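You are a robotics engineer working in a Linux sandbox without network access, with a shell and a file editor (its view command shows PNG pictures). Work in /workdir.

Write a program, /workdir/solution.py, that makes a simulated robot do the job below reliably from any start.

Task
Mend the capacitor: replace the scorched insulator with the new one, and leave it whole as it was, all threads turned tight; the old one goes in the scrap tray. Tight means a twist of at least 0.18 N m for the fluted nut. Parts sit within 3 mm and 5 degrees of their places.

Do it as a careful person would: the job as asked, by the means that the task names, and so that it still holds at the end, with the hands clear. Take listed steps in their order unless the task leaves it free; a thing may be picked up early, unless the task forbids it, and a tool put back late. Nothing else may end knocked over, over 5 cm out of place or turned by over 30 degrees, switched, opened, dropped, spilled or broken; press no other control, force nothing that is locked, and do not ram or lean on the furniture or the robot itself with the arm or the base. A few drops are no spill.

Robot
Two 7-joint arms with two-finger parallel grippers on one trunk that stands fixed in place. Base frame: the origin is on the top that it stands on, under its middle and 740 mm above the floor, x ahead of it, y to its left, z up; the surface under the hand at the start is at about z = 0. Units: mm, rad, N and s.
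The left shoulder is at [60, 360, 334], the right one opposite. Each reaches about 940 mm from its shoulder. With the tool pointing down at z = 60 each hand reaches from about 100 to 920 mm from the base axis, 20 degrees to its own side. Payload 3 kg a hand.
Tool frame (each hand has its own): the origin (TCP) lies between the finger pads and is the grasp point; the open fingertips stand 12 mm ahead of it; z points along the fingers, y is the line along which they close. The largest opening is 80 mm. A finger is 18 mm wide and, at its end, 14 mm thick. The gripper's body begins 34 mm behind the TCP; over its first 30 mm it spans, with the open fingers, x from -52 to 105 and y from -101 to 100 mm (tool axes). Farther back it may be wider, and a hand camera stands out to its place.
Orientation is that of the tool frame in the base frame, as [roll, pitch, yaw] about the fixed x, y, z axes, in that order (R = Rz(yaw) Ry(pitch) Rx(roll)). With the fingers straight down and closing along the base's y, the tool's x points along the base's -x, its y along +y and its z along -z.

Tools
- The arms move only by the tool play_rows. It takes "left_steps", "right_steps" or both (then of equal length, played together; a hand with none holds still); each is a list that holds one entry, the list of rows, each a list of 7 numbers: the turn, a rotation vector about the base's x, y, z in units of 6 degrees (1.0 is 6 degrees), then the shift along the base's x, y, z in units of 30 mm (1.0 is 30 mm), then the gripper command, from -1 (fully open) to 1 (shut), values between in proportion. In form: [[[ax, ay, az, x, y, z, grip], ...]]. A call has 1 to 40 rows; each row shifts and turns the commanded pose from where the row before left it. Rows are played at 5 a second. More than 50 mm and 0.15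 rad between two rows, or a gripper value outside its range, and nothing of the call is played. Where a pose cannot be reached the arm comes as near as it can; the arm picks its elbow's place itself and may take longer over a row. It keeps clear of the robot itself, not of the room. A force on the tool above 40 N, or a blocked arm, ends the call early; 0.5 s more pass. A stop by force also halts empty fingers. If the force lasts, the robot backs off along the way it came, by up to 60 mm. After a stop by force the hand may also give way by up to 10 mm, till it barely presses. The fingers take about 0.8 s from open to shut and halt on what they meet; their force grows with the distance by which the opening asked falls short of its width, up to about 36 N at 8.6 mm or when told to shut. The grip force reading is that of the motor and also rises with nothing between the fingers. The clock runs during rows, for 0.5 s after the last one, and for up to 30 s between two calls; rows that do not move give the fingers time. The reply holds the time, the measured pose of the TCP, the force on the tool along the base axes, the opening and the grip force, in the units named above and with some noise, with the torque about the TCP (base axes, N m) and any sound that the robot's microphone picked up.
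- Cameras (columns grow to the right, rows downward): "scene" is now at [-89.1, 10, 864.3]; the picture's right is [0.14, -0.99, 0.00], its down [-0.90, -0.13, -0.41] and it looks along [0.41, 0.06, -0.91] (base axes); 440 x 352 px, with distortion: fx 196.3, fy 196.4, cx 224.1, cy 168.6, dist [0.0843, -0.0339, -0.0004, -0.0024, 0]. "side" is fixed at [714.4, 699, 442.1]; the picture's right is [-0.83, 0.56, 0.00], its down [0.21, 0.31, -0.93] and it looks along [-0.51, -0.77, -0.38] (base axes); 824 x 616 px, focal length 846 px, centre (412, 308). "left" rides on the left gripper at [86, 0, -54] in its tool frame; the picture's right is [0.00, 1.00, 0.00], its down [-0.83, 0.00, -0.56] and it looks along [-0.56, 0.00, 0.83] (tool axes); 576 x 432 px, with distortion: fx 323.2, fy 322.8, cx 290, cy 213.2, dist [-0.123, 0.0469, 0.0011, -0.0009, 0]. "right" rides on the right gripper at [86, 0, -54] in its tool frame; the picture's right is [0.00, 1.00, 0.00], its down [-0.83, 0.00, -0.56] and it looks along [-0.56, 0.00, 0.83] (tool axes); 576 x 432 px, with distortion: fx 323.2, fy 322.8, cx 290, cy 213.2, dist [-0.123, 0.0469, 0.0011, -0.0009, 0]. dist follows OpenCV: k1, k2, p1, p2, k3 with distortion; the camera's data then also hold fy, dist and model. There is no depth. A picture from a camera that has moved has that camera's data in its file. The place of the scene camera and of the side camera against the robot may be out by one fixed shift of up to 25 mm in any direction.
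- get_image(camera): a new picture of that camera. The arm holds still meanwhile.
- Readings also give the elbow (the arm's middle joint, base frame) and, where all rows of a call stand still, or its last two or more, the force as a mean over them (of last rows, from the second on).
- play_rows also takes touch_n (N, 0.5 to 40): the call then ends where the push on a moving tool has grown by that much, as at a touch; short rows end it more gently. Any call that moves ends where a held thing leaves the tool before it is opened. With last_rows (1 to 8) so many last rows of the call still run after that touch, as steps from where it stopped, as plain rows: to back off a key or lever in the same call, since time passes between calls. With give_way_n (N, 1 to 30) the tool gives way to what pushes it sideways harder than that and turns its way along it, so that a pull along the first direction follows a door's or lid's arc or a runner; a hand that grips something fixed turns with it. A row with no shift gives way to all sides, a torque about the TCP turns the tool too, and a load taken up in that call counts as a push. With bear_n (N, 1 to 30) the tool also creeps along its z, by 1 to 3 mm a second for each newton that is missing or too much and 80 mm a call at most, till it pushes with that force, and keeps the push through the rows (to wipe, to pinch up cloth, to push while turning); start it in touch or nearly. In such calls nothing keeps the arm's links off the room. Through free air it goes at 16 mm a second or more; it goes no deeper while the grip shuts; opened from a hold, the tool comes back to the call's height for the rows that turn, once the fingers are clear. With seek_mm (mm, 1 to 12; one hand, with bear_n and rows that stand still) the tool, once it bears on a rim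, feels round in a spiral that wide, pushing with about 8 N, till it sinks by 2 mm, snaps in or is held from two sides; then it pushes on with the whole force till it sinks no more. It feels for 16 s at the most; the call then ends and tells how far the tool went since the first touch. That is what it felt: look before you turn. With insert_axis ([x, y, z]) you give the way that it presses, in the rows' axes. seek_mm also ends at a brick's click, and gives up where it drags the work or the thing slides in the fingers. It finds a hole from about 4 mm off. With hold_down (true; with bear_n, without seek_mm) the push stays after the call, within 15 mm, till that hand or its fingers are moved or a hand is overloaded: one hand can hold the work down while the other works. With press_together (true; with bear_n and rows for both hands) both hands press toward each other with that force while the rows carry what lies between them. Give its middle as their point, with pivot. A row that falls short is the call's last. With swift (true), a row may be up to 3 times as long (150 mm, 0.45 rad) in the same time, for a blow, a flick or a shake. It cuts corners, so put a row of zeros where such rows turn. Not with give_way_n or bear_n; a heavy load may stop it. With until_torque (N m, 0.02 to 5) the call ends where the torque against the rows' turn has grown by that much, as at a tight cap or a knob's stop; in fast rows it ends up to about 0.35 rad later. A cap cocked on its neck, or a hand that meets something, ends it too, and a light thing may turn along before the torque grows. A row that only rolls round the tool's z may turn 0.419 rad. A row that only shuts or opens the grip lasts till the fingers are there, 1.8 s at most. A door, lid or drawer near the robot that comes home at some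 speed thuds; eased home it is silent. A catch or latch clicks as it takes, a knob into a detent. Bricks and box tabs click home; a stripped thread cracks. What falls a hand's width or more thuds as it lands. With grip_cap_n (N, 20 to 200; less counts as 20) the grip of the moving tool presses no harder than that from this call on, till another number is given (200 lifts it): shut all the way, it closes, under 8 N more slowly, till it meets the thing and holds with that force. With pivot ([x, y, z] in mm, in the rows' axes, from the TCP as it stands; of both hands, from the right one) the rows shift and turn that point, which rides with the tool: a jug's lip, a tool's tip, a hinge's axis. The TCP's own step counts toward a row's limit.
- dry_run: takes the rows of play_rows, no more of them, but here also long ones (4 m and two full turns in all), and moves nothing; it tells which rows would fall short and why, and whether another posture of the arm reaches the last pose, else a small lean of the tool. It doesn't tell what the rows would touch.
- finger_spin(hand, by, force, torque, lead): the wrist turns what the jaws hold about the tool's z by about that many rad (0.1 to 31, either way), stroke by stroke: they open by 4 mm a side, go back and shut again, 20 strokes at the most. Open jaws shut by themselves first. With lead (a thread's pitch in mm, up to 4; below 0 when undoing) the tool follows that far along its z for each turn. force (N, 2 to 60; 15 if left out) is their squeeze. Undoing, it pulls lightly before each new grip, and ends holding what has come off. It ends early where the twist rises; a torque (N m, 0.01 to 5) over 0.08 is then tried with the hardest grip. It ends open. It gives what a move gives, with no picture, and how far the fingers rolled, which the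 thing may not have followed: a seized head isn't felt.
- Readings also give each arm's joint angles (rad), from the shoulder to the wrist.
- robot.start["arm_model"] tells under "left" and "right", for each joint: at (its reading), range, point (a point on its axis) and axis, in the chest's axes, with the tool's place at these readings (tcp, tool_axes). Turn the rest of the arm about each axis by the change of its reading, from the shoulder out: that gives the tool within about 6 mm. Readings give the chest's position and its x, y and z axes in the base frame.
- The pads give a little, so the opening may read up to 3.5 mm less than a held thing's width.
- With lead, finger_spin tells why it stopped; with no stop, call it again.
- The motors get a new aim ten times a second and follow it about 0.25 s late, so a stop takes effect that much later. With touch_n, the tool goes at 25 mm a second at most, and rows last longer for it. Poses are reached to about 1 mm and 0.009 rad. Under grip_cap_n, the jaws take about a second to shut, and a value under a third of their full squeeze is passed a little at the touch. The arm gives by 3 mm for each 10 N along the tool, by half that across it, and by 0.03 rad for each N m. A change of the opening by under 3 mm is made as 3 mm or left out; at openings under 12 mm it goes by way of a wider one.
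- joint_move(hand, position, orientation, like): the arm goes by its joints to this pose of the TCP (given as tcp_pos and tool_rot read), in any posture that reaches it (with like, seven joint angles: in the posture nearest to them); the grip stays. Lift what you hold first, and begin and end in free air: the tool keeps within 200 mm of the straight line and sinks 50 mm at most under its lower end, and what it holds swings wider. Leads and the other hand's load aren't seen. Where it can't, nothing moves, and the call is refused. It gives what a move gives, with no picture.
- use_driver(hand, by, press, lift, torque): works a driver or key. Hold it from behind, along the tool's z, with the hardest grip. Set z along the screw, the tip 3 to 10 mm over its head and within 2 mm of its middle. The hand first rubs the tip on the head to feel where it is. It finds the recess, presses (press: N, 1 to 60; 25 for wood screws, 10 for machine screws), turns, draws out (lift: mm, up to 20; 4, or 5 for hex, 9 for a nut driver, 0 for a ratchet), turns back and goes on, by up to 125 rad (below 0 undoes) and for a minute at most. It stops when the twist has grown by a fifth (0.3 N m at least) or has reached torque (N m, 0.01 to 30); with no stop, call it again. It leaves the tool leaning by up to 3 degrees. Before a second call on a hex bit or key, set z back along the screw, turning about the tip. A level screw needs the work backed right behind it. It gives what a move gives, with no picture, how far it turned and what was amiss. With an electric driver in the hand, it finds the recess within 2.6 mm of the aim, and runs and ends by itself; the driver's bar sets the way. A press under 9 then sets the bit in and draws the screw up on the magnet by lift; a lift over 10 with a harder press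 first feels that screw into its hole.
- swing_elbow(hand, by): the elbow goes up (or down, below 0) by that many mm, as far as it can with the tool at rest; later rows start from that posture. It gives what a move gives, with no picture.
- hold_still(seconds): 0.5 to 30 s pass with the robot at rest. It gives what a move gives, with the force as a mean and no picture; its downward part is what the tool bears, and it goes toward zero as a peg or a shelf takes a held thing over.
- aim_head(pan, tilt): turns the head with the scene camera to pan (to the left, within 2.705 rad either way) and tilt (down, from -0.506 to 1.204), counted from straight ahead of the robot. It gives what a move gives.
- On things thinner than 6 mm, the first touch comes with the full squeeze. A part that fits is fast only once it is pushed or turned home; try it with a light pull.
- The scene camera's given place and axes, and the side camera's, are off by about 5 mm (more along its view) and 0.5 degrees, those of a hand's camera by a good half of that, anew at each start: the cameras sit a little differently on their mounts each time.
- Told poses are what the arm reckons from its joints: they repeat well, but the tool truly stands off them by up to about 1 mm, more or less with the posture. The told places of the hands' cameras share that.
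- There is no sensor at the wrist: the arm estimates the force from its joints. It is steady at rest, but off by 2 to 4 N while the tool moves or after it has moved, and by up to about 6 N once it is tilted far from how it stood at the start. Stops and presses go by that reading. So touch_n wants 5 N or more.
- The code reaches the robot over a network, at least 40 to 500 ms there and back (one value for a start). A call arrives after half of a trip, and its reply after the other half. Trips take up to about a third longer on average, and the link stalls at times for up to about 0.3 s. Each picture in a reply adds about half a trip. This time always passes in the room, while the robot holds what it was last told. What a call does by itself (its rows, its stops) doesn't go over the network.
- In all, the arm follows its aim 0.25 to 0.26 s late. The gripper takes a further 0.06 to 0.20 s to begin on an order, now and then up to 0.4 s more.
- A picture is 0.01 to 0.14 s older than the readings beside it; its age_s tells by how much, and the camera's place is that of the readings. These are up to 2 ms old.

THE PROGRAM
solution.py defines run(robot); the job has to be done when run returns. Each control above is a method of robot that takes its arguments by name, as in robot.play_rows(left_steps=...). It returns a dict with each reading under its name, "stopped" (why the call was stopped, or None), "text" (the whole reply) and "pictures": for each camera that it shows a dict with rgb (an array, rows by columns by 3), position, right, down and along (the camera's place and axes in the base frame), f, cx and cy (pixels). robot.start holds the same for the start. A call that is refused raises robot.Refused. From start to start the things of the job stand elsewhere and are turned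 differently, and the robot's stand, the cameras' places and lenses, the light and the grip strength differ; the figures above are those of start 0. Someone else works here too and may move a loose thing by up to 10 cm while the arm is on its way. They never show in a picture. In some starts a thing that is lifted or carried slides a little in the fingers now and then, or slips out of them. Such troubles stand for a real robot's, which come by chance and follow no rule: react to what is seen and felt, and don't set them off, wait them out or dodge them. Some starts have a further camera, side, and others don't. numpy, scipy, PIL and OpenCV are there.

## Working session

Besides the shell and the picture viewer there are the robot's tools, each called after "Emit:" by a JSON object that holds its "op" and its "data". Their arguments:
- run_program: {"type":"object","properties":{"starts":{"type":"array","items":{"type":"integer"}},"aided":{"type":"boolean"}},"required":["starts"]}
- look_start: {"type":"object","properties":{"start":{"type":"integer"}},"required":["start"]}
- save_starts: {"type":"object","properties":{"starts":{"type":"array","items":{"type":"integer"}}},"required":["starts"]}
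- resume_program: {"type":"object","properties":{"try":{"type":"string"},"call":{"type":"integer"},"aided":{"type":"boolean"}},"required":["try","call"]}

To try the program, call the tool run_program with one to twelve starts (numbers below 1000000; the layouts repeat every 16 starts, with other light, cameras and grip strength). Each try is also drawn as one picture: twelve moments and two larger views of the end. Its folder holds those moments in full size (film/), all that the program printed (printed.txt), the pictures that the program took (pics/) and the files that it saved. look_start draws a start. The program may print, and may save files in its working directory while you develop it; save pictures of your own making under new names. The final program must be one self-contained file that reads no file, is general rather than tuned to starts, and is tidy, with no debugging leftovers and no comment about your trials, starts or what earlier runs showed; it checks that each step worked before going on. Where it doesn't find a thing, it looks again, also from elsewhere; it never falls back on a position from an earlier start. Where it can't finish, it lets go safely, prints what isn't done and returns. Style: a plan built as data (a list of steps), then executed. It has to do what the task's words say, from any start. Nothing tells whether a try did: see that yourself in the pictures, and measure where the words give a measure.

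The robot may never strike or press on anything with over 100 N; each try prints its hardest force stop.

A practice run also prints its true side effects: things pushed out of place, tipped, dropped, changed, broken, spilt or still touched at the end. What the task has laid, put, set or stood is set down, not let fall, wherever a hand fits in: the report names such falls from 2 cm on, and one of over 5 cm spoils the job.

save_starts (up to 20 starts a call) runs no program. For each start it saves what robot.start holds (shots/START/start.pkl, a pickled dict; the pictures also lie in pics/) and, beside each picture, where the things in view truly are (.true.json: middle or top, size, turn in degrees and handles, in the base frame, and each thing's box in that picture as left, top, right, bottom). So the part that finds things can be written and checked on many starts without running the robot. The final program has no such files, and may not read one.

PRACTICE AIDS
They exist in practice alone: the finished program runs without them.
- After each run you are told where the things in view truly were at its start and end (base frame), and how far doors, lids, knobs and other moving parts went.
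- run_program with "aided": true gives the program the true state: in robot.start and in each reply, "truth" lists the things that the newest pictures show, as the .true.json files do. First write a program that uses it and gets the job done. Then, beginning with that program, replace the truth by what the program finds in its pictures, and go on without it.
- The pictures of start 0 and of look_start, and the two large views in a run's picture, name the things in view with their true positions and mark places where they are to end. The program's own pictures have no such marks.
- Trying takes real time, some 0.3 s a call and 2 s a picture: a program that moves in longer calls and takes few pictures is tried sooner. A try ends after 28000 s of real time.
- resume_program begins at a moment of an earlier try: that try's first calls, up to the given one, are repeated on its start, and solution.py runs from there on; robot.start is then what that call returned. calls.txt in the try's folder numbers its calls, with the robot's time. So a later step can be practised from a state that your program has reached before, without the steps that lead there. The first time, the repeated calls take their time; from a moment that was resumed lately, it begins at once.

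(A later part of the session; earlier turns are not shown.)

View /workdir/runs/052_start522/film.png

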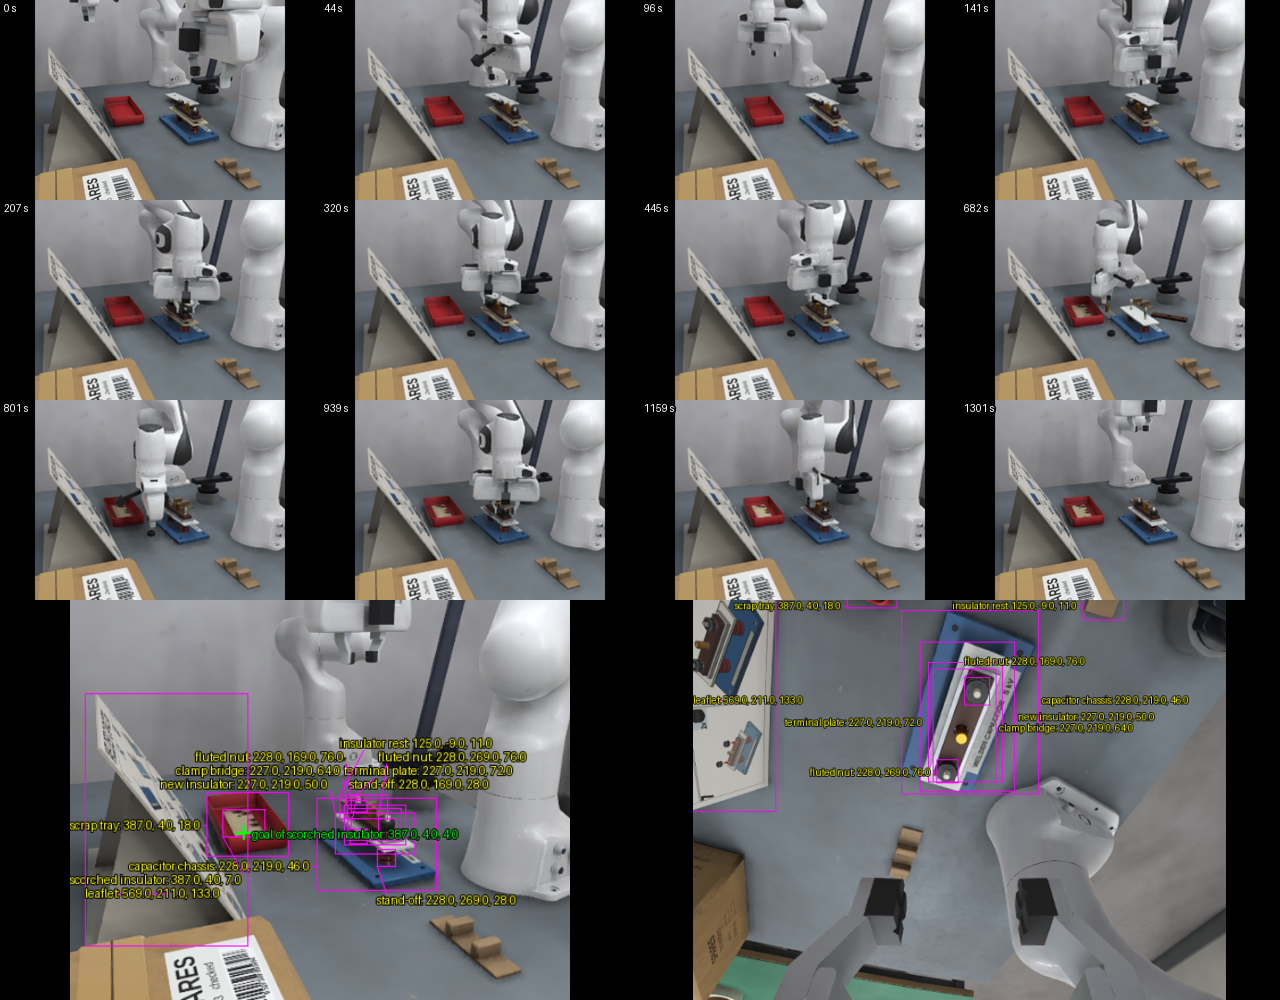

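View /workdir/runs/052_start523/film.png

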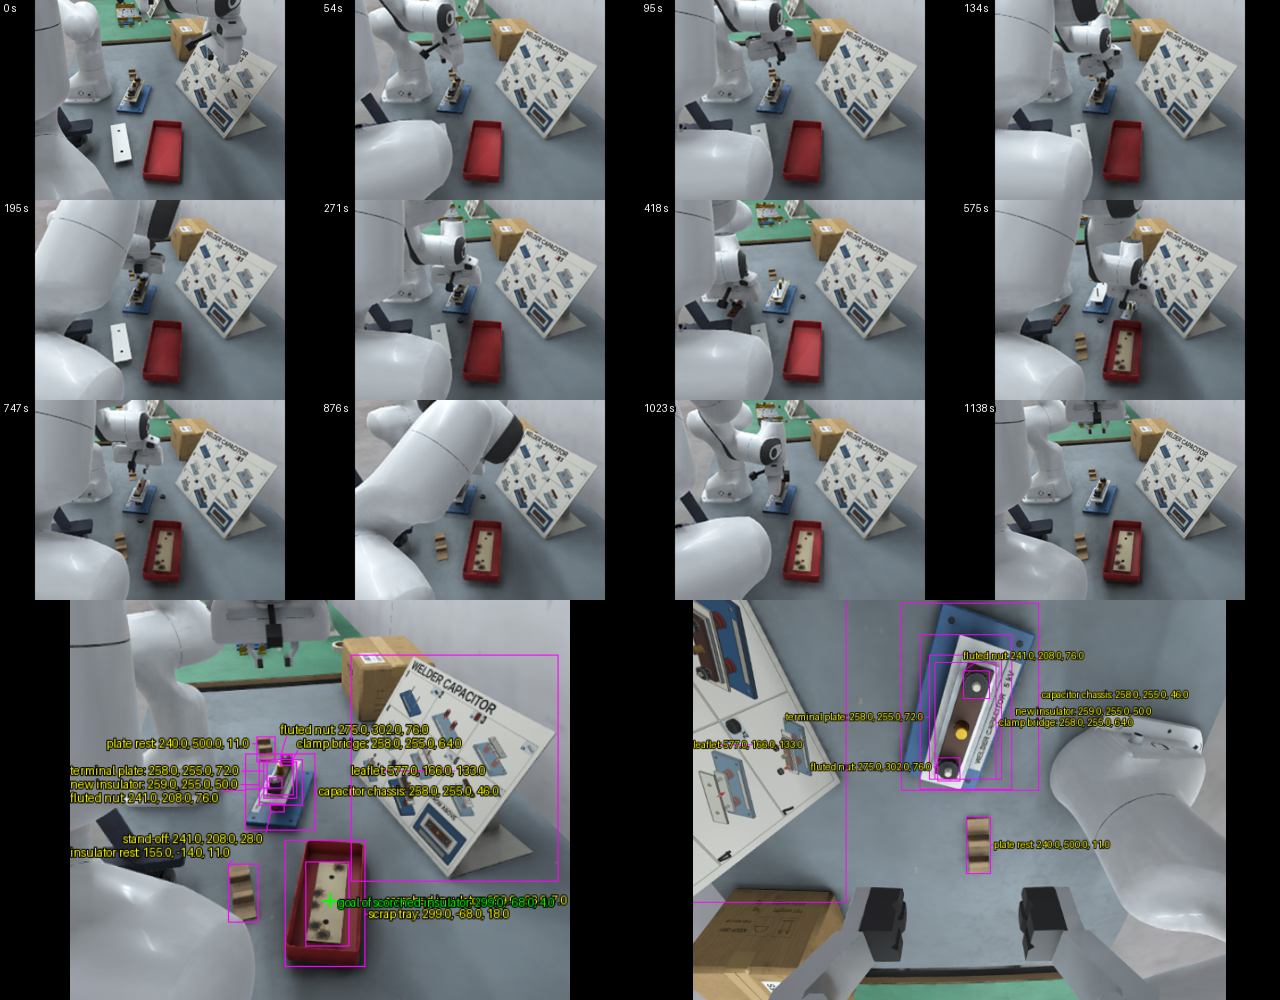

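```bash
cd /workdir && ls runs/052_start522 runs/052_start522/film && cat runs/052_start522/printed.txt runs/052_start523/printed.txt runs/052_start524/printed.txt && ls runs/052_start522/pics | wc -l && head -30 runs/052_start522/calls.txt && sed -n 1,140p solution.py
```

```text
runs/052_start522:
calls.txt
film
film.png
pics
printed.txt
solution.py

runs/052_start522/film:
00_0s.png
01_44s.png
02_96s.png
03_141s.png
04_207s.png
05_320s.png
06_445s.png
07_682s.png
08_801s.png
09_939s.png
10_1159s.png
11_1301s.png
put on terminal plate: the terminal plate slipped out of the fingers
The capacitor is mended and the scorched insulator lies in the scrap tray.
put on clamp bridge: the clamp bridge slipped out of the fingers
The capacitor is mended and the scorched insulator lies in the scrap tray.
put on terminal plate: the right arm was stopped: out of reach
The capacitor is mended and the scorched insulator lies in the scrap tray.
236
1 1.4 s play_rows
2 3.4 s play_rows
3 11.3 s play_rows
4 13.7 s joint_move
5 14.2 s dry_run
6 14.6 s dry_run
7 17.5 s play_rows
8 17.9 s get_image
9 18.6 s dry_run
10 19.0 s dry_run
11 21.7 s play_rows
12 22.0 s get_image
13 22.7 s dry_run
14 23.1 s dry_run
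15 26.6 s play_rows
16 27.0 s get_image
17 27.7 s dry_run
18 28.1 s dry_run
19 31.6 s play_rows
20 31.9 s get_image
21 36.1 s dry_run
22 36.5 s dry_run
23 39.0 s play_rows
24 39.4 s get_image
25 40.1 s dry_run
26 40.5 s dry_run
27 44.0 s play_rows
28 44.5 s get_image
29 45.7 s dry_run
30 46.1 s dry_run
import copy
import math
import re
from contextlib import contextmanager
from dataclasses import dataclass, replace
from functools import partial
from itertools import groupby, islice

import cv2
import numpy as np
from scipy.spatial.transform import Rotation

# ---------------------------------------------------------------- poses and frames
# Lengths are mm, angles rad. A pose is (x, y, z, yaw, pitch, roll), and its frame a 4 x 4 matrix.
# The "hand frame" is the tool frame turned so that z points up and the hand camera looks along +x.

UP, TURN = np.eye(6)[2:4]
LEVEL = np.array([1, 1, 1, 1, 0, 0])
FLIP = np.diag([-1.0, 1.0, -1.0, 1.0])


def pose_at(x=0.0, y=0.0, z=0.0, yaw=0.0, pitch=0.0, roll=0.0):
    """A pose, or an array of poses."""
    return np.stack(np.broadcast_arrays(x, y, z, yaw, pitch, roll), -1).astype(float)


def at_height(pose, z):
    return pose + (z - pose[2]) * UP


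def frame(poses):
    x, y, z, *angles = np.moveaxis(poses, -1, 0)
    (cy, cp, cr), (sy, sp, sr), nil = np.cos(angles), np.sin(angles), 0 * x
    return np.moveaxis(np.array([[cy * cp, cy * sp * sr - sy * cr, cy * sp * cr + sy * sr, x],
                                 [sy * cp, sy * sp * sr + cy * cr, sy * sp * cr - cy * sr, y],
                                 [-sp, cp * sr, cp * cr, z], [nil, nil, nil, nil + 1]]), (0, 1), (-2, -1))


def pose_from(m, near_yaw=0.0):
    """The pose of a frame, with the yaw wound as near to near_yaw as whole turns allow."""
    yaw = near_yaw + wrap(np.arctan2(m[..., 1, 0], m[..., 0, 0]) - near_yaw)
    return pose_at(*np.moveaxis(m[..., :3, 3], -1, 0), yaw,
                   -np.arcsin(m[..., 2, 0]), np.arctan2(m[..., 2, 1], m[..., 2, 2]))


def compose(poses, offsets):
    """What lies at the offsets in the frames of the poses."""
    return pose_from(frame(poses) @ frame(offsets), poses[..., 3] + offsets[..., 3])


def relative(pose, others):
    """The offsets at which the other poses lie in the frame of the pose."""
    return pose_from(inverse(frame(pose)) @ frame(others), others[..., 3] - pose[3])


def apply(m, points):
    return np.asarray(points, float) @ m[:3, :3].T + m[:3, 3]


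def spread_out(poses, points):
    """For each of the poses, where points (xy or xyz) lie that are given in its frame."""
    m, n = frame(poses), points.shape[1]
    return points @ m[..., :n, :n].swapaxes(-1, -2) + m[..., None, :n, 3]


def inverse(m):
    return np.linalg.inv(m)


def distance(a, b):
    """How far apart two points or poses are, as seen from above."""
    return np.linalg.norm(a[..., :2] - b[..., :2], axis=-1)


def mismatch(a, b):
    """How much two poses differ, with 0.01 rad counting as a millimetre."""
    return np.linalg.norm((a - b) * [1, 1, 1, 100, 100, 100], axis=-1)


def lattice(*axes):
    return np.stack(np.meshgrid(*axes, indexing="ij"), -1).reshape(-1, len(axes)).astype(float)


def ticks(low, high, step):
    return np.linspace(low, high, math.ceil((high - low) / step) + 1)


def heading(angle):
    return np.array([np.cos(angle), np.sin(angle)])


def wrap(angle, period=2 * math.pi):
    return (angle + period / 2) % period - period / 2


def hand_frame(reading, side):
    return frame(pose_at(*reading[side + "_tcp_pos"], *reading[side + "_tool_rot"][::-1])) @ FLIP


def camera_frame(picture):
    m = np.eye(4)
    m[:3] = np.column_stack([picture[key] for key in ("right", "down", "along", "position")])
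    m[:3, :3] = Rotation.from_matrix(m[:3, :3]).as_matrix()
    return m


# ---------------------------------------------------------------- solids

def line(a, b, step=3.0):
    """Points along a straight edge, with its direction at each."""
    a, b = np.array(a, float), np.array(b, float)
    length = np.linalg.norm(b - a)
    n = int(np.clip(length / step, 2, 60))
    return np.hstack([a + np.outer((np.arange(n) + 0.5) / n, b - a), np.tile((b - a) / length, (n, 1))])


def arc(x, y, z, radius, middle=0.0, half=math.pi):
    """Points along a level arc, with its direction at each."""
    n = max(3, int(half * max(radius, 8) / 1.2))
    a = middle + half * (2 * (np.arange(n) + 0.5) / n - 1)
    c, s = np.cos(a), np.sin(a)
    return np.column_stack([x + radius * c, y + radius * s, np.full(n, z), -s, c, np.zeros(n)])


def crossing(start, step, low, high):
    """The stretch of t over which start + t * step lies between low and high."""
    step = np.where(np.abs(step) < 1e-9, 1e-9, step)
    a, b = (low - start) / step, (high - start) / step
    return np.minimum(a, b), np.maximum(a, b)


@dataclass(frozen=True)
class Box:
    length: float
    width: float
    bottom: float
    top: float
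    x: float = 0.0
    y: float = 0.0
    bevel: float = 0.0
```

```bash
cd /workdir && wc -l src/*.py && cat src/e_job.py
```

```text
   621 src/a_vision.py
   363 src/b_arm.py
   431 src/c_bench.py
   404 src/d_handling.py
   257 src/e_job.py
  2076 total
# ---------------------------------------------------------------- the steps

class Job(Handling):
    """The steps of the plan. Each can be begun again after a setback, from whatever state that left."""

    home = None   # where the capacitor stood, if it had to be shifted

    def get_ready(self):
        """Raise both hands and park the left one, with its shoulder turned away from the work."""
        for arm in (self.arm, self.idle_arm):
            arm.follow(at_height(arm.goal * LEVEL, max(arm.goal[2], 380)))
        spot = arm.shoulder[:2] + PARKING_RADIUS * heading(PARKING_AZIMUTH)
        arm.follow(*arm.curve(arm.goal, pose_at(*spot, PARKING_HEIGHT, PARKING_AZIMUTH)))
        arm.straighten(tolerance=0.15)
        self.arm.pillars = pillars_about(arm)

    def look_closely(self, thing):
        """Measure a thing's pose from nearby, from two sides."""
        yaw = self.arm.goal[3] + self.twist
        if not self.recognise(thing, [self.look_at(thing.pose, 230, yaw + turn, ahead=45) for turn in (0.0, 1.5)]):
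            self.hunt(thing)

    def elbow_room(self, chassis, bearable=30.0):
        """How far the hand could roll on either nut of a capacitor at this pose, if it can handle the plates there."""
        costs = self.awkwardness(wound_ways(chassis + 60 * UP, math.pi), hand_underside(80), [self.capacitor])
        return min(max((np.ptp(run[:, 3]) for run in self.sweeps(nut, chassis, margin=12)), default=0)
                   for nut in self.things.values() if nut.kind is NUT) if costs.min() < bearable else 0.0

    def shift_capacitor(self, pose):
        """Slide the whole capacitor to the pose, taking some of its weight."""
        def grasps_for_both_ends(capacitor):
            places, costs = self.grasps(capacitor)
            there = compose(pose + math.pi * round((capacitor.pose[3] - pose[3]) / math.pi) * TURN,
                            relative(capacitor.pose, places))
            return places, costs + self.awkwardness(there, hand_underside(40), [capacitor], rise=50)

        arm, capacitor = self.arm, self.capacitor
        for grip in CAPACITOR_GRIPS:
            capacitor.kind = replace(CHASSIS, grip=grip)
            if grasps_for_both_ends(capacitor)[1].min() < 40:
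                break
        self.approach(capacitor, grasps_for_both_ends)
        arm.shut_on(capacitor)
        arm.take_up(capacitor)
        self.bare |= np.isfinite(relief(capacitor.pose, CHASSIS, CHASSIS.solids, 10))
        start, goal = arm.goal, at_height(arm.places_for(pose) * LEVEL, arm.goal[2])
        goal[3] = start[3] + wrap(goal[3] - start[3], math.pi)
        arm.play(paced([start, start + 4 * UP, goal + 4 * UP], 3, 0.02))
        arm.ease_off()
        arm.let_go()
        self.sight(capacitor, self.look_at(capacitor.pose, 170, arm.goal[3], ahead=35))

    def work_site(self):
        """The nearest pose on free table that leaves the hand enough room to work on the capacitor."""
        here = self.capacitor.pose
        free = self.bare | np.isfinite(relief(here, CHASSIS, CHASSIS.solids, 25))
        free &= np.isinf(self.heights(12, [self.capacitor]))
        shifts = sorted(lattice(ticks(-156, 156, 12), ticks(-156, 156, 12)), key=np.linalg.norm)
        sites = [here + pose_at(*shift) for shift in shifts if np.linalg.norm(shift) < 160 and cell_values(
            free, spread_out(np.linspace(here, here + pose_at(*shift), 4), footprint(CHASSIS, 4))).all()]
        for enough, bearable in ((4.4, 5), (4.4, 30), (2.2, 30), (1.0, 30)):
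            if self.elbow_room(here) > enough / 2 + 0.5:
                return here
            for site in sites:
                if self.elbow_room(site, bearable) > enough:
                    return site
        raise Setback("there is no room to work on the capacitor")

    def make_room(self, capacitor):
        """Shift the capacitor a little, if it stands too near the robot for the hand."""
        site = self.work_site()
        if distance(site, capacitor.pose) > 1:
            self.home = capacitor.pose if self.home is None else self.home
            self.shift_capacitor(site)
            if distance(site, capacitor.pose) > 12 or not self.elbow_room(capacitor.pose, TOO_AWKWARD):
                raise Setback("the capacitor did not get to where it was to stand")
        ways = wound_ways(capacitor.pose + 60 * UP, math.pi)
        costs = self.awkwardness(ways, hand_underside(80), [capacitor])
        self.work_yaw = ways[(costs + 10 * np.abs(ways[:, 3] - self.arm.azimuth(ways) - 0.8)).argmin(), 3]

    def keep_room_for(self, *parts):
        """Choose a berth on the table for each of the parts that will need one, in this order."""
        for part in parts:
            if part.mounted or self.grasps(part)[1].min() > 45:
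                poses, costs = self.berths(part)
                part.berth = poses[costs.argmin()] if np.isfinite(costs).any() else None
                if part.berth is None and part.mounted:
                    self.survey()
                    raise Setback(f"there is no room for the {part.name} on the table")

    def take_off(self, part):
        """Take the part off the capacitor and lay it aside."""
        if part.mounted and part.kind is NUT and not part.fell:
            self.unscrew(part)
        elif not self.arm.load:
            self.pick(part)
        self.check_hold(self.arm.look())
        self.lay_aside(part)

    def lies_in_tray(self, part):
        return gap_to(self.tray, spread_out(part.pose, footprint(part.kind))).max() < 0 and part.pose[2] < 12

    def scrap(self, part):
        """Take the part off the capacitor and lay it in the scrap tray."""
        arm = self.arm
        if part.mounted or arm.load or not self.lies_in_tray(part):
            self.fetch(part)
            if not self.set_down(self.aim_at(self.tray, self.tray_places), TRAY_FLOOR, rise=4, gap=5):
                raise Setback(f"the {part.name} met something on its way into the tray")
        self.sight(self.tray, self.look_at(self.tray.pose, 180, arm.goal[3] + self.twist))
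        self.sight(part, arm.look())
        if not self.lies_in_tray(part):
            raise Setback(f"the {part.name} is not to be seen in the tray")

    def put_on(self, part):
        """Put the part on the studs."""
        arm, is_nut = self.arm, part.kind in attitudes(NUT)
        if not part.mounted or part.fell:
            self.fetch(part)
            self.lower_onto_studs(part)
            arm.let_go()
            part.mounted, part.lift, part.berth = True, (THREAD_LENGTH + 1) * is_nut, None
        if not is_nut:
            self.rise(150)
            view = arm.look()
            if not self.sight(self.capacitor, view):
                raise Setback("the capacitor has moved")
            if not self.in_place(part, view):
                self.miss(part)

    def screw_tight(self, nut):
        """Run the nut down and turn it till the twist rises, give it a firm turn more, and try the twist again."""
        arm, rises = self.arm, [False]
        self.put_on(nut)
        self.approach(nut, self.turning_grasps)
        low, high = self.stroke_range(nut)
        self.run_down(nut, low, high)
        for torque in (0.3,) * 5 + (0.25,) * 4 + (0.21,) * 3:
            self.reach_round(nut, high)
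            rolled = arm.spin(min(high - low, 2.0), torque)
            self.measure_lift(nut)
            rises.append(rolled is not None and nut.lift < 0.9)
            if rises[-1]:
                if rolled < 0.5 and (rises[-2] or sum(rises) > 2):
                    nut.lift = 0.0
                    return
                self.stroke(nut, high, high - 0.4)
                arm.set_jaws(NUT.grip.opening)
        raise Setback(f"the {nut.name} did not come tight")

    def put_back(self, capacitor):
        """Slide the capacitor back to where it stood, if it was shifted by more than a little."""
        if self.home is not None and distance(capacitor.pose, self.home) > 25:
            self.shift_capacitor(self.home)
            if distance(capacitor.pose, self.home) > 25:
                raise Setback("the capacitor is not back where it stood")

    def inspect(self, capacitor):
        """See that every part sits in its place."""
        view = self.look_at(capacitor.pose, 170, self.work_yaw + self.twist, ahead=35)
        if not self.sight(capacitor, view):
            raise Setback("the capacitor has moved")
        astray = [part.name for part in self.mounted() if not self.in_place(part, view)]
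        if astray:
            raise Setback("not seen in its place: " + ", ".join(astray))

    def withdraw(self):
        self.travel(at_height(self.arm.in_the_open(self.arm.goal * LEVEL), 330))

    def recover(self):
        """After a setback: open empty fingers, come up out of the things, and find what has fallen."""
        arm = self.arm
        self.twist = wrap(self.twist + 0.31, 0.8)
        if arm.load is self.capacitor:
            arm.ease_off()
            arm.let_go()
        if not arm.load and arm.opening < arm.width - 5:
            arm.set_jaws(arm.width + 12)
        self.come_clear()
        for thing in self.things.values():
            if thing.lost:
                (self.hunt if thing is self.capacitor else self.track_down)(thing)

    def put_down(self):
        """Lay the load aside; where there is no room for that, set it on whatever is under the hand."""
        if self.arm.load:
            try:
                self.lay_aside(self.arm.load)
            finally:
                if self.arm.load:
                    self.arm.touch_down(-self.arm.hold[2])
                    self.arm.let_go()

    def give_up(self):
        """Put down what is held, and leave the hands clear."""
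        for ending in (self.recover, self.put_down, self.withdraw):
            try:
                ending()
            except (Setback, self.robot.Refused) as trouble:
                print(f"While letting go: {trouble}")


PLAN = [
    (Job.get_ready,),
    (Job.survey, "leaflet", "capacitor"),
    (Job.calibrate, "capacitor"),
    (Job.survey, "leaflet", "capacitor", "scrap tray", "new insulator"),
    (Job.look_closely, "scrap tray"),
    (Job.make_room, "capacitor"),
    (Job.keep_room_for, "terminal plate", "clamp bridge", "new insulator", "first nut", "second nut"),
    (Job.take_off, "first nut"),
    (Job.take_off, "second nut"),
    (Job.take_off, "clamp bridge"),
    (Job.take_off, "terminal plate"),
    (Job.scrap, "scorched insulator"),
    (Job.put_on, "new insulator"),
    (Job.put_on, "terminal plate"),
    (Job.put_on, "clamp bridge"),
    (Job.put_on, "first nut"),
    (Job.screw_tight, "first nut"),
    (Job.put_on, "second nut"),
    (Job.screw_tight, "second nut"),
    (Job.put_back, "capacitor"),
    (Job.inspect, "capacitor"),
    (Job.withdraw,),
]
GOES = 10


def title(step):
    return " ".join([step[0].__name__.replace("_", " "), ", ".join(step[1:])]).strip()


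def carry_out(job, step):
    """Have up to GOES goes at a step. Returns whether it worked."""
    action, *names = step
    job.dead_ends.clear()
    for go in range(GOES):
        job.setbacks = go
        try:
            if go:
                job.recover()
            action(job, *(job.things[name] for name in names))
            return True
        except (Setback, job.robot.Refused) as trouble:
            print(f"{title(step)}: {trouble}")
    return False


def run(robot):
    job = Job(robot)
    for number, step in enumerate(PLAN):
        if not carry_out(job, step):
            job.give_up()
            print("Not done: " + "; ".join(title(left) for left in PLAN[number:]))
            return
    print("The capacitor is mended and the scorched insulator lies in the scrap tray.")
```

```bash
cd /workdir && cat src/d_handling.py
```

```text
# ---------------------------------------------------------------- handling

LEANS = (0.0, -0.2, 0.25, 0.5, -0.45)   # how the hand may lean about the line along which its jaws close
LEAN_LIMITS = (-0.55, 0.85)              # beyond which its body meets the table before the fingers do
LOWEST_OVER_STUD = STUD_TOP - 32         # for the TCP, where the gripper's body is over a stud
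LOWEST_OVER_BRIDGE = 85.5                # for the TCP, where the fingertips swing over the bridge


class Handling(Bench):
    """Picking parts up, setting them down and turning nuts."""

    # picking up

    def overhangs(self, thing):
        """Whether the fingers can reach down past the thing's underside."""
        return self.resting_pose(thing)[2] > BASE_TOP and not thing.fell

    def grasps(self, thing):
        """The places at which the hand could take the thing, and how awkward each is."""
        kind, grip, pose = thing.kind, thing.kind.grip, self.resting_pose(thing)
        free = bool(thing.seat) and not thing.mounted
        play = grip.play or 5 * (free and kind is NUT)
        slide, lean = lattice(ticks(-play, play, 5), LEANS if free else [0]).T
        height = grip.height - grip.spare * self.overhangs(thing) + tip_depth(lean) - tip_depth(0)
        ways = wound_ways(pose, math.pi if grip.play else 0.05)
        places = compose(ways[:, None], pose_at(slide, 0, height, 0, lean)).reshape(-1, 6)
        costs = np.tile((3 if grip.play else 20) * np.abs(slide) + 60 * (lean != 0) + 200 * np.abs(lean), len(ways))
        costs += 25 * np.abs(np.sin(places[:, 3] - pose[3])) * bool(kind.period)
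        tipped = places[:, 4] + kind.tipping[0] * np.cos((places[:, 3] - pose[3]) * bool(kind.period))
        costs[(tipped < LEAN_LIMITS[0]) | (tipped > LEAN_LIMITS[1])] = np.inf
        costs += TOO_AWKWARD * self.doubtful(spread_out(places, fingertips(grip.opening))).any(-1)
        points = np.vstack([hand_underside(grip.opening), fingertips(grip.width - 10)])
        costs += 5 * self.doubtful(spread_out(places, points[points[:, 2] > 30]), UNKNOWN_HEIGHT).sum(-1)
        own = (thing, self.capacitor) if thing.mounted else (thing,)
        return places, costs + self.awkwardness(places, points, own)

    def home_in(self, thing, grasp):
        """Come down over the grasp, correcting it from pictures. Returns it, or None if the thing has moved."""
        arm, offset = self.arm, relative(self.resting_pose(thing), grasp)
        self.come_clear()
        arm.set_jaws(thing.kind.grip.opening)
        self.travel(grasp + 95 * UP)
        for above in (95, 40):
            if arm.goal[2] > grasp[2] + above + 1:
                with self.trying(grasp):
                    arm.follow(at_height(grasp, arm.goal[2]))
                    if arm.feel(grasp[2] + above) and arm.feel(grasp[2] + above, pace=2):
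                        raise Setback(f"the hand met something above the {thing.name}")
            if not self.sight(self.capacitor if thing.mounted else thing, arm.look()):
                return None
            grasp = compose(self.resting_pose(thing), offset)
        return grasp

    def approach(self, thing, grasps=None):
        """Bring the open fingers round the thing."""
        arm, grasps = self.arm, grasps or self.grasps
        for _ in range(5):
            if not np.isfinite(grasps(thing)[1]).any():
                self.hunt(self.capacitor if thing.mounted else thing)
            grasp = self.home_in(thing, self.choose(*grasps(thing), f"grip the {thing.name}"))
            if grasp is None:
                continue
            with self.trying(grasp):
                arm.settle(grasp + 40 * UP)
                arm.feel(grasp[2] + 6)
                for _ in range(2):
                    if not arm.feel(grasp[2], pace=2) or arm.goal[2] < grasp[2] + 2:
                        return
                raise Setback(f"the fingers met something on their way round the {thing.name}")
        raise Setback(f"the {thing.name} was not where the pictures had shown it")

    def slides(self, part):
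        """Poses to which nothing bars a part from sliding, and how awkward it is to get it there and take it."""
        pose, heights = part.pose, self.heights(2, [part])
        underside = spread_out(pose, footprint(part.kind, -3))
        for angle in pose[3] + np.arange(12) * math.pi / 6:
            shifts = pose_at(*np.outer(heading(angle), np.arange(5, 205, 5)))
            swept = underside + shifts[:, None, :3]
            under = cell_values(heights, swept).max(1)
            toil = np.cumsum(1 + 20 * self.doubtful(swept).mean(1))
            for k in np.flatnonzero(np.maximum.accumulate(under) < underside[:, 2].max() + 6)[3::4]:
                there = pose + shifts[k] if under[k] > 0 else at_height(pose * LEVEL + shifts[k], 0.0)
                cost = self.grasps(replace(part, pose=there))[1].min()
                yield there, cost + toil[k]
                if cost < 20:
                    break

    def drag_to(self, part, there):
        """The least awkward drag of the part to there by the shut fingers: its cost, and where it begins and ends."""
        kind, reach = part.kind, max(part.kind.length / 2 - 14, 0)
        spots = [x for x in ticks(-reach, reach, 18) if kind is not TERMINAL_PLATE or abs(x) > 30]
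        x, yaw, lean = lattice(spots, np.arange(-8, 9) * math.pi / 8, LEANS[:4]).T
        tops = pose_at(x, 0, 6 if kind is TERMINAL_PLATE else kind.height)
        hands = pose_at(0, 0, tip_depth(lean), yaw + self.arm.azimuth(part.pose), lean)
        stages = np.linspace(*(compose(pose, tops) * [1, 1, 1, 0, 0, 0] + hands for pose in (part.pose, there)), 5)
        costs = np.max([self.awkwardness(places, hand_underside(0), [part]) for places in stages], 0)
        costs += 0.5 * np.abs(x) + 100 * np.abs(lean) + 4 * np.abs(yaw)
        return costs.min(), *stages[[0, -1], costs.argmin()]

    def best_drag(self, part):
        """Where to begin and end a drag that makes the part easier to take; None if there is no call or no way."""
        present, options = self.grasps(part)[1].min(), []
        if present < TOO_AWKWARD or part.mounted or spread_out(part.pose, footprint(part.kind))[:, 2].min() > 18:
            return None
        for there, cost in self.slides(part):
            if cost < present:
                toil, start, end = self.drag_to(part, there)
                options.append((cost + toil / 2, start, end))
        for cost, start, end in sorted(options, key=lambda option: option[0])[:8]:
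            if cost < present and self.route(start + 30 * UP, start, end) is not None:
                return start, end
        return None

    def drag(self, part, start, end):
        """Drag the part along with the shut fingers on its top, and see where it has got to."""
        arm = self.arm
        self.come_clear()
        arm.set_jaws(0.0)
        self.travel(start + 30 * UP)
        part.lost = part.fell = True
        with self.trying(start):
            arm.settle(start + 25 * UP)
            if abs(arm.touch_down(start[2])) > 5:
                raise Setback(f"the fingers did not come down on the {part.name}")
            arm.drag(at_height(end - start, 0.0))
        part.pose = part.pose + pose_at(*(arm.goal - start)[:2])
        self.come_clear()
        arm.set_jaws(80.0)
        self.track_down(part)

    def pick(self, part):
        arm = self.arm
        for _ in range(4):
            ends = self.best_drag(part)
            if ends is None:
                break
            self.drag(part, *ends)
        self.approach(part)
        if part.kind.grip.spare and not self.overhangs(part):
            arm.touch_down(arm.goal[2])
            arm.ease_off()
        arm.shut_on(part)
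        self.lift_off(part)

    def lift_off(self, part):
        """Lift the gripped part clear of the studs or of what it lay on."""
        arm, was_mounted, low = self.arm, part.mounted, self.arm.goal[2]
        part.pose = self.resting_pose(part)
        arm.take_up(part)
        if was_mounted and part.tilt:
            arm.play(paced([arm.goal, arm.places_for(compose(arm.goal, arm.hold) * LEVEL)], 2, 0.02))
        part.tilt = 0.0
        clear = low + (self.capacitor.pose[2] + STUD_TOP + 10 - part.pose[2] if was_mounted else 25)
        if arm.feel(clear, pace=4, force=12):
            arm.feel(arm.goal[2] - 3, pace=2)
            if arm.feel(clear, pace=2, force=14):
                arm.feel(low, pace=2)
                arm.let_go()
                part.mounted = was_mounted
                raise Setback(f"the {part.name} would not come away")
        part.lift = 0.0

    def sits_well(self):
        """Whether the load is held right side up, level, by its middle and deep enough."""
        kind, clear = self.arm.load.kind, self.check_hold(self.arm.look())
        x, _, z, _, pitch, roll = self.arm.hold
        return (clear and abs(x) < (36 if kind.grip.play else 4) and max(abs(pitch), abs(roll)) < 0.07
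                and max(2 - kind.height, -24) < z + tip_depth(0) < 14 and not any(kind.tipping))

    def fetch(self, part):
        """Get the part into the hand, level and by its middle, if need be by setting it down and taking it anew."""
        for _ in range(6):
            lay_aslant = abs(self.pose_of(part)[5]) > 0.1 and part.fell
            if not self.arm.load:
                self.pick(part)
            if self.sits_well() and not lay_aslant:
                return
            on_rim = (part.kind is NEW_INSULATOR and self.rim_places()[1].min() < 100
                      and self.set_down(self.aim_at(self.tray, self.rim_places, aside=0.0), TRAY.height))
            if not on_rim:
                self.lay_aside(part)
        raise Setback(f"the {part.name} would not sit well in the fingers")

    # setting down

    def berths(self, part):
        """The poses on bare table at which the hand can lay and take the part, and how awkward each is."""
        def jaws(kind):
            return Box(22, kind.grip.opening + 28, 0, 1)

        kind, free = part.kind, self.bare & np.isinf(self.heights(6, [part]))
        for other in self.things.values():
            if other is not part and other.berth is not None:
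                free &= np.isinf(relief(other.berth, other.kind, [*other.kind.solids, jaws(other.kind)], 4))
        room = cv2.distanceTransform(free.astype(np.uint8), cv2.DIST_L2, 5) * 4
        x, y = CELLS[::3, ::3][room[::3, ::3] > kind.width / 2 + 6].T
        yaws = self.arm.azimuth(pose_at(x, y)) + np.arange(-4, 12)[:, None] * math.pi / 8
        poses = pose_at(x, y, 0, yaws).reshape(-1, 6)
        needed = np.vstack([footprint(kind), lattice((-11, 11), np.array([-0.5, 0.5]) * jaws(kind).width, [0])])
        elbow_room = cell_values(room, spread_out(poses, needed)).min(-1)
        poses, elbow_room = poses[elbow_room > 5], elbow_room[elbow_room > 5]
        clearance = self.arm.clearance(poses + kind.grip.height * UP, rise=110)
        costs = (0.15 * distance(poses, self.capacitor.pose) + 3 * np.abs(poses[:, 3] - self.work_yaw)
                 + 2 * np.maximum(24 - elbow_room, 0) + 0.6 * np.maximum(80 - clearance, 0)
                 + 0.6 * np.maximum(150 - gap_to(self.leaflet, poses), 0))
        likely = np.concatenate([costs.argsort()[:1500], costs.argsort()[1500::13]])
        poses, costs = poses[likely], costs[likely]
        return poses, costs + self.awkwardness(poses + kind.grip.height * UP, hand_underside(kind.grip.opening), [part])

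    def set_down(self, place, level, rise=1.8, gap=14.0):
        """Lower the load at the place onto the level, and let go. Returns False if it met something else."""
        arm, part = self.arm, self.arm.load
        self.travel(place + 30 * UP)
        self.check_hold(arm.look())
        with self.trying(place):
            if arm.touch_down(arm.lowered_to(level, place)[2]) > 5:
                return False
        arm.ease_off(rise)
        arm.let_go(gap)
        part.pose[2] = level
        part.lost = part.fell = any(part.kind.tipping)
        self.rise(arm.goal[2] + 40)
        return True

    def lay_aside(self, part):
        """Set the held part down on bare table, where the hand can take it again. One that has tumbled is tipped."""
        arm = self.arm
        for _ in range(4):
            poses, costs = self.berths(part)
            turn = pose_at(0, 0, 0, math.pi * round(arm.hold[3] / math.pi), *part.kind.tipping)
            places, points = arm.lowered_to(0.0, arm.places_for(poses + turn)), arm.underside()
            costs += 5 * self.doubtful(spread_out(places, points[points[:, 2] > 30]), UNKNOWN_HEIGHT).sum(-1)
            place = self.choose(places, costs + self.awkwardness(places, points), f"lay the {part.name} aside")
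            if self.set_down(place, 0.0):
                if part.lost:
                    self.track_down(part)
                part.berth = part.pose
                return
            self.bare &= distance(CELLS, place) > part.kind.length / 2 + 30
        raise Setback(f"the {part.name} met something wherever it was to be laid")

    def aim_at(self, thing, options, aside=105.0):
        """Choose among the places that options() offers at the thing, after a look at it past the load."""
        purpose = f"bring the {self.arm.load.name} to the {thing.name}"
        for _ in range(4):
            if not np.isfinite(options()[1]).any():
                self.hunt(thing)
            if self.sight(thing, self.look_at(thing.pose, 150, self.choose(*options(), purpose)[3], aside=aside)):
                return self.choose(*options(), purpose)
        raise Setback(f"the {thing.name} was not where the pictures had shown it")

    def tray_places(self):
        """The places at which the hand could lay its load into the tray, and how awkward each is."""
        arm, ways, slides = self.arm, wound_ways(self.tray.pose, math.pi), ticks(-22, 22, 4)
        places = arm.lowered_to(TRAY_FLOOR, arm.places_for(compose(ways[:, None], pose_at(slides)).reshape(-1, 6)))
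        return places, np.tile(np.abs(slides), len(ways)) + self.awkwardness(places, arm.underside(), [self.tray])

    def rim_places(self):
        """Likewise for laying a thin plate across the tray, where the fingers get a deeper grip than on the table."""
        arm, ways = self.arm, wound_ways(self.tray.pose + math.pi / 2 * TURN, math.pi)
        across, along = lattice(ticks(-18, 18, 6), ticks(-48, 48, 12)).T
        poses = compose(ways[:, None], pose_at(across, along, TRAY.height)).reshape(-1, 6)
        places = arm.places_for(poses + math.pi * round(arm.hold[3] / math.pi) * TURN)
        costs = np.tile(np.abs(across) + 0.2 * np.abs(along), len(ways)) + self.awkwardness(places, arm.underside())
        return places, costs + self.awkwardness(poses + 4 * UP, hand_underside(80))

    def seat_places(self):
        """The places at which the hand could seat its load, and how awkward each is."""
        arm, period = self.arm, self.arm.load.kind.period
        seats = wound_ways(self.seat_of(arm.load), period or 0.05)
        places, reversed_ = arm.places_for(seats), np.abs(wrap(seats[:, 3] - self.capacitor.pose[3])) * bool(period)
        return places, 12 * reversed_ + self.awkwardness(places, arm.underside(), [self.capacitor], rise=60)

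    def lower_onto_studs(self, part):
        """Thread the held part onto the studs and lower it as far as it goes."""
        arm, is_nut = self.arm, part.kind is NUT
        turn = compose(self.aim_at(self.capacitor, self.seat_places), arm.hold)[3] - self.capacitor.pose[3]

        def over_seat(height):
            return arm.places_for(self.seat_of(part) + height * UP + turn * TURN)

        studs = STUD_TOP - part.seat[1]
        self.travel(over_seat(studs + 15))
        view = arm.look()
        if not self.check_hold(view):
            raise Setback(f"the {part.name} has shifted in the fingers")
        if is_nut and not self.sight(self.capacitor, view):
            raise Setback("the capacitor has moved")
        arm.settle(over_seat(studs + 7))
        if arm.bear_down(over_seat(studs - 8)[2]) and arm.place[2] > over_seat(studs - 5)[2]:
            arm.seek()
        if arm.place[2] > over_seat(studs - 5)[2]:
            raise Setback(f"the {part.name} did not find the studs")
        rest = over_seat((THREAD_LENGTH + 1) * is_nut)[2]
        if abs(arm.hold[0]) > 18 and rest < LOWEST_OVER_STUD:
            rest = LOWEST_OVER_STUD
            arm.bear_down(rest)
        else:
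            arm.touch_down(rest)
        if arm.place[2] > rest + 4:
            raise Setback(f"the {part.name} stuck {arm.place[2] - rest:.0f} mm above its seat")
        if is_nut and arm.place[2] < rest - 4:
            self.come_clear()
            self.lay_aside(part)
            part.kind = UPTURNED_NUT
            raise Setback(f"the {part.name} slid past its thread, as it would upside down")

    # nuts

    def sweeps(self, nut, chassis=None, margin=0.0):
        """The unbroken runs of places through which the hand can roll on the nut."""
        places = wound_ways(self.seat_of(nut, chassis) + NUT.grip.height * UP, 0.05)
        able = self.arm.clearance(places, rise=10) > margin
        able &= self.floor(places, hand_underside(NUT.grip.opening), 10, [self.capacitor]) < places[:, 2]
        return [places[first:last] for first, last in np.flatnonzero(np.diff([0, *able, 0])).reshape(-1, 2)]

    def turning_grasps(self, nut):
        """Like the grasps, but the more awkward the less the hand can roll from there."""
        places, costs = self.grasps(nut)
        places[:, 2], span = np.maximum(places[:, 2], LOWEST_OVER_BRIDGE), np.zeros(len(places))
        for run in self.sweeps(nut):
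            span[(places[:, 3] > run[0, 3] - 0.01) & (places[:, 3] < run[-1, 3] + 0.01)] = np.ptp(run[:, 3])
        return places, costs + 100 / (span + 0.1)

    def stroke_range(self, nut):
        """With the fingers round the nut: the least and the most yaw that the hand can roll to."""
        arm, ends = self.arm, []
        run = min(self.sweeps(nut), key=lambda run: np.abs(run[:, 3] - arm.goal[3]).min(), default=[arm.goal])
        for end in (run[0][3], run[-1][3]):
            way = np.linspace(arm.goal, pose_at(*arm.goal[:3], end), 38)
            ends.append(way[max(arm.rows_in_reach(way) - 1, 0), 3])
        spare = 0.1 + 0.05 * (ends[1] - ends[0]) * min(1 + self.setbacks, 4)
        low, high = ends[0] + spare, ends[1] - spare
        if high - low < 0.4:
            raise Setback(f"the hand has no room to turn the {nut.name}")
        return low, min(high, low + 4.4)

    def measure_lift(self, nut):
        """With the open fingers round the nut: see how far above its seat it stands."""
        view, capacitor = self.arm.look(), self.capacitor
        support, pose = fit([view], self.shape(capacitor), on_table, capacitor.pose, pose_at(2, 2, 0.5, 0.02))
        if support < 0.35 or distance(pose, capacitor.pose) > 5:
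            raise Setback("the capacitor has moved")
        capacitor.pose = pose
        self.pinpoint_studs([view])
        seat = self.seat_of(nut)
        view = view.screened_by([(inverse(view.hand) @ frame(seat), [Peg(2.9, 0, STUD_TOP - nut.seat[1])])])
        starts = [seat + lift * UP for lift in (nut.lift, 0, 2, 4, 6, 8)]
        support, pose = best_fits([view], NUT.solids, on_table, starts, pose_at(0.05, 0.05, 2))[0]
        if support < 0.35:
            self.miss(nut)
        nut.lift = float(np.clip(pose[2] - seat[2], 0, THREAD_LENGTH + 1))

    def reach_round(self, nut, yaw):
        """Roll the open fingers about the nut to the yaw, and centre them on it."""
        x, y, z = self.pose_of(nut)[:3]
        self.arm.roll(yaw)
        self.arm.settle(pose_at(x, y, max(z + NUT.grip.height, LOWEST_OVER_BRIDGE), yaw), within=0.8)

    def stroke(self, nut, start, end, press=0.0):
        """Grip the nut at the yaw start and turn it to end, following its thread."""
        arm = self.arm
        self.reach_round(nut, start)
        arm.shut_on(nut)
        lift = float(np.clip(nut.lift + (end - start) * PITCH / (2 * math.pi), 0, THREAD_LENGTH + 0.5))
        if press:
            arm.play([arm.goal - press * UP])
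        arm.roll(end, np.clip(lift - nut.lift, -0.2 * abs(end - start), 0.2 * abs(end - start)))
        nut.lift = lift

    def unscrew(self, nut):
        """Turn the nut off its stud and lift it away."""
        arm = self.arm
        self.approach(nut, self.turning_grasps)
        low, high = self.stroke_range(nut)
        self.measure_lift(nut)
        unseen = 0.0
        for _ in range(math.ceil(20 * math.pi / (high - low))):
            self.stroke(nut, low, high)
            if nut.lift > THREAD_LENGTH - 1:
                place, z = arm.goal, arm.place[2]
                if not arm.feel(place[2] + 6, pace=1, force=6.5) and arm.place[2] > z + 4:
                    nut.lift += arm.place[2] - z
                    return self.lift_off(nut)
                arm.play(paced([arm.goal, place], 2, 1))
            arm.set_jaws(NUT.grip.opening - 2)
            unseen += high - low
            if unseen > 8:
                unseen = 0.0
                self.measure_lift(nut)
        raise Setback(f"the {nut.name} did not come off its stud")

    def run_down(self, nut, low, high):
        """With the fingers round the nut: turn it down its thread till it is nearly home."""
        for _ in range(12):
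            self.measure_lift(nut)
            if nut.lift < 0.8:
                return
            turn = min((nut.lift - 0.4) / PITCH * 2 * math.pi, 2 * 4.4)
            strokes = math.ceil(turn / (high - low) - 0.01)
            for _ in range(strokes):
                self.stroke(nut, high, high - turn / strokes, press=1.0 if nut.lift > THREAD_LENGTH - 1.5 else 0.0)
                self.arm.set_jaws(NUT.grip.opening - 2)
        raise Setback(f"the {nut.name} did not run down its thread")
```

```bash
cd /workdir && grep -n "TERMINAL_PLATE\s*=\|CLAMP_BRIDGE\s*=\|BRIDGE\s*=\|NEW_INSULATOR\s*=\|^NUT\s*=" -A4 src/a_vision.py | head -60; ls runs/052_start522/pics | grep png | head -130 | tr '\n' ' '; cat dev/mont.py
```

```text
564:NEW_INSULATOR = Kind(176, 54, 5, (Box(176, 54, 0, 5), *holes(5, 5)), oblong_border(176, 54, 5, 5),
565-                     (1, 1, 1), (0.02, -0.02), Grip(54, 11.7, 78, 60, spare=8))
566-OLD_INSULATOR = replace(NEW_INSULATOR, tint=(1, 2.5, -2), hue=(0.12, -0.2), palest=0.85)
567:TERMINAL_PLATE = Kind(140, 40, 38, (Box(140, 40, 0, 6, bevel=0.5), Peg(7, 6, 38, bevel=1), *holes(5, 6)),
568-                      round_border(7, 8, 37), (1, 1, -2), (0.21, -0.82), Grip(14, 20, 30), grain=4)
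569:BRIDGE = Kind(132, 28, 10, (Box(132, 28, 0, 10, bevel=0.3), Ring(8, 10), *holes(5, 10)),
570-              oblong_border(132, 28, 0, 10), (2.5, -1, -2), (0.3, -0.16), Grip(28, 13.8, 40, 45))
571:NUT = Kind(26, 26, 14, (Peg(12.15, 3, 14, bevel=0.3), Ring(4.2, 14)), round_border(12.2, 3, 14),
572-           (-0.7, -0.7, -0.7), (0.01, 0.01), Grip(24.5, 14, 38), grain=4, period=0)
573-TRAY = Kind(240, 110, 35, (Tub(238, 108, 0, 35, bevel=1),), oblong_border(240, 110, 0, 35),
574-            (1.4, -0.7, -0.7), (1.15, 0.05), sure=0.5)
575-LEAFLET = Kind(420, 193, 265, (EASEL,), easel_border(EASEL), (1.6, 1, 0.4), (0.04, -0.05),
000_left.png 000_right.png 000_scene.png 000_side.png 010_right.png 014_right.png 019_right.png 024_right.png 029_right.png 034_right.png 038_right.png 044_right.png 049_right.png 054_right.png 059_right.png 063_right.png 068_right.png 073_right.png 078_right.png 084_right.png 087_right.png 105_right.png 110_right.png 114_right.png 123_right.png 136_right.png 149_right.png 162_right.png 178_right.png 186_right.png 191_right.png 206_right.png 209_right.png 215_right.png 228_right.png 240_right.png 251_right.png 266_right.png 274_right.png 279_right.png 292_right.png 295_right.png 303_right.png 308_right.png 321_right.png 324_right.png 332_right.png 337_right.png 351_right.png 354_right.png 361_right.png 367_right.png 372_right.png 383_right.png 384_right.png 393_right.png 397_right.png 403_right.png 409_right.png 413_right.png 420_right.png 425_right.png 428_right.png 435_right.png 448_right.png 452_right.png 456_right.png 461_right.png 465_right.png 471_right.png 478_right.png 482_right.png 491_right.png 496_right.png 499_right.png 504_right.png 510_right.png 513_right.png 520_right.png 527_right.png 531_right.png 539_right.png 544_right.png 548_right.png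 556_right.png 562_right.png 566_right.png 579_right.png 582_right.png 588_right.png 601_right.png 614_right.png 626_right.png 638_right.png 642_right.png 648_right.png 657_right.png 664_right.png 667_right.png 673_right.png 680_right.png 684_right.png 694_right.png 697_right.png 704_right.png 719_right.png 731_right.png 742_right.png 754_right.png 761_right.png 765_right.png 774_right.png 779_right.png 787_right.png 794_right.png 797_right.png 812_right.png 816_right.png import sys,pickle,numpy as np
from PIL import Image,ImageDraw
def load(f):
    if f.endswith('.pkl'):
        d=pickle.load(open(f,'rb')); return Image.fromarray((d['pic'] if 'pic' in d else d)['rgb'])
    return Image.open(f).convert('RGB')
out=sys.argv[1]; cols=int(sys.argv[2]); sc=float(sys.argv[3]); fs=sys.argv[4:]
ims=[load(f) for f in fs]
W=int(max(i.width for i in ims)*sc);H=int(max(i.height for i in ims)*sc)
M=Image.new('RGB',(W*cols,H*((len(ims)+cols-1)//cols)))
for k,(i,f) in enumerate(zip(ims,fs)):
    i=i.resize((int(i.width*sc),int(i.height*sc)),Image.LANCZOS)
    ImageDraw.Draw(i).text((3,3),f[-40:],fill=(255,255,0))
    M.paste(i,((k%cols)*W,(k//cols)*H))
M.save(out)
```

```bash
cd /workdir && P=runs/052_start522/pics && python3 dev/mont.py dev/m522.png 4 0.7 $P/{114,354,361,367,372,383,384,478,482,491,496,499,504,510,513,520,527,531,539,544,548,556,562,816}_right.png
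```

```text
(no output)
```

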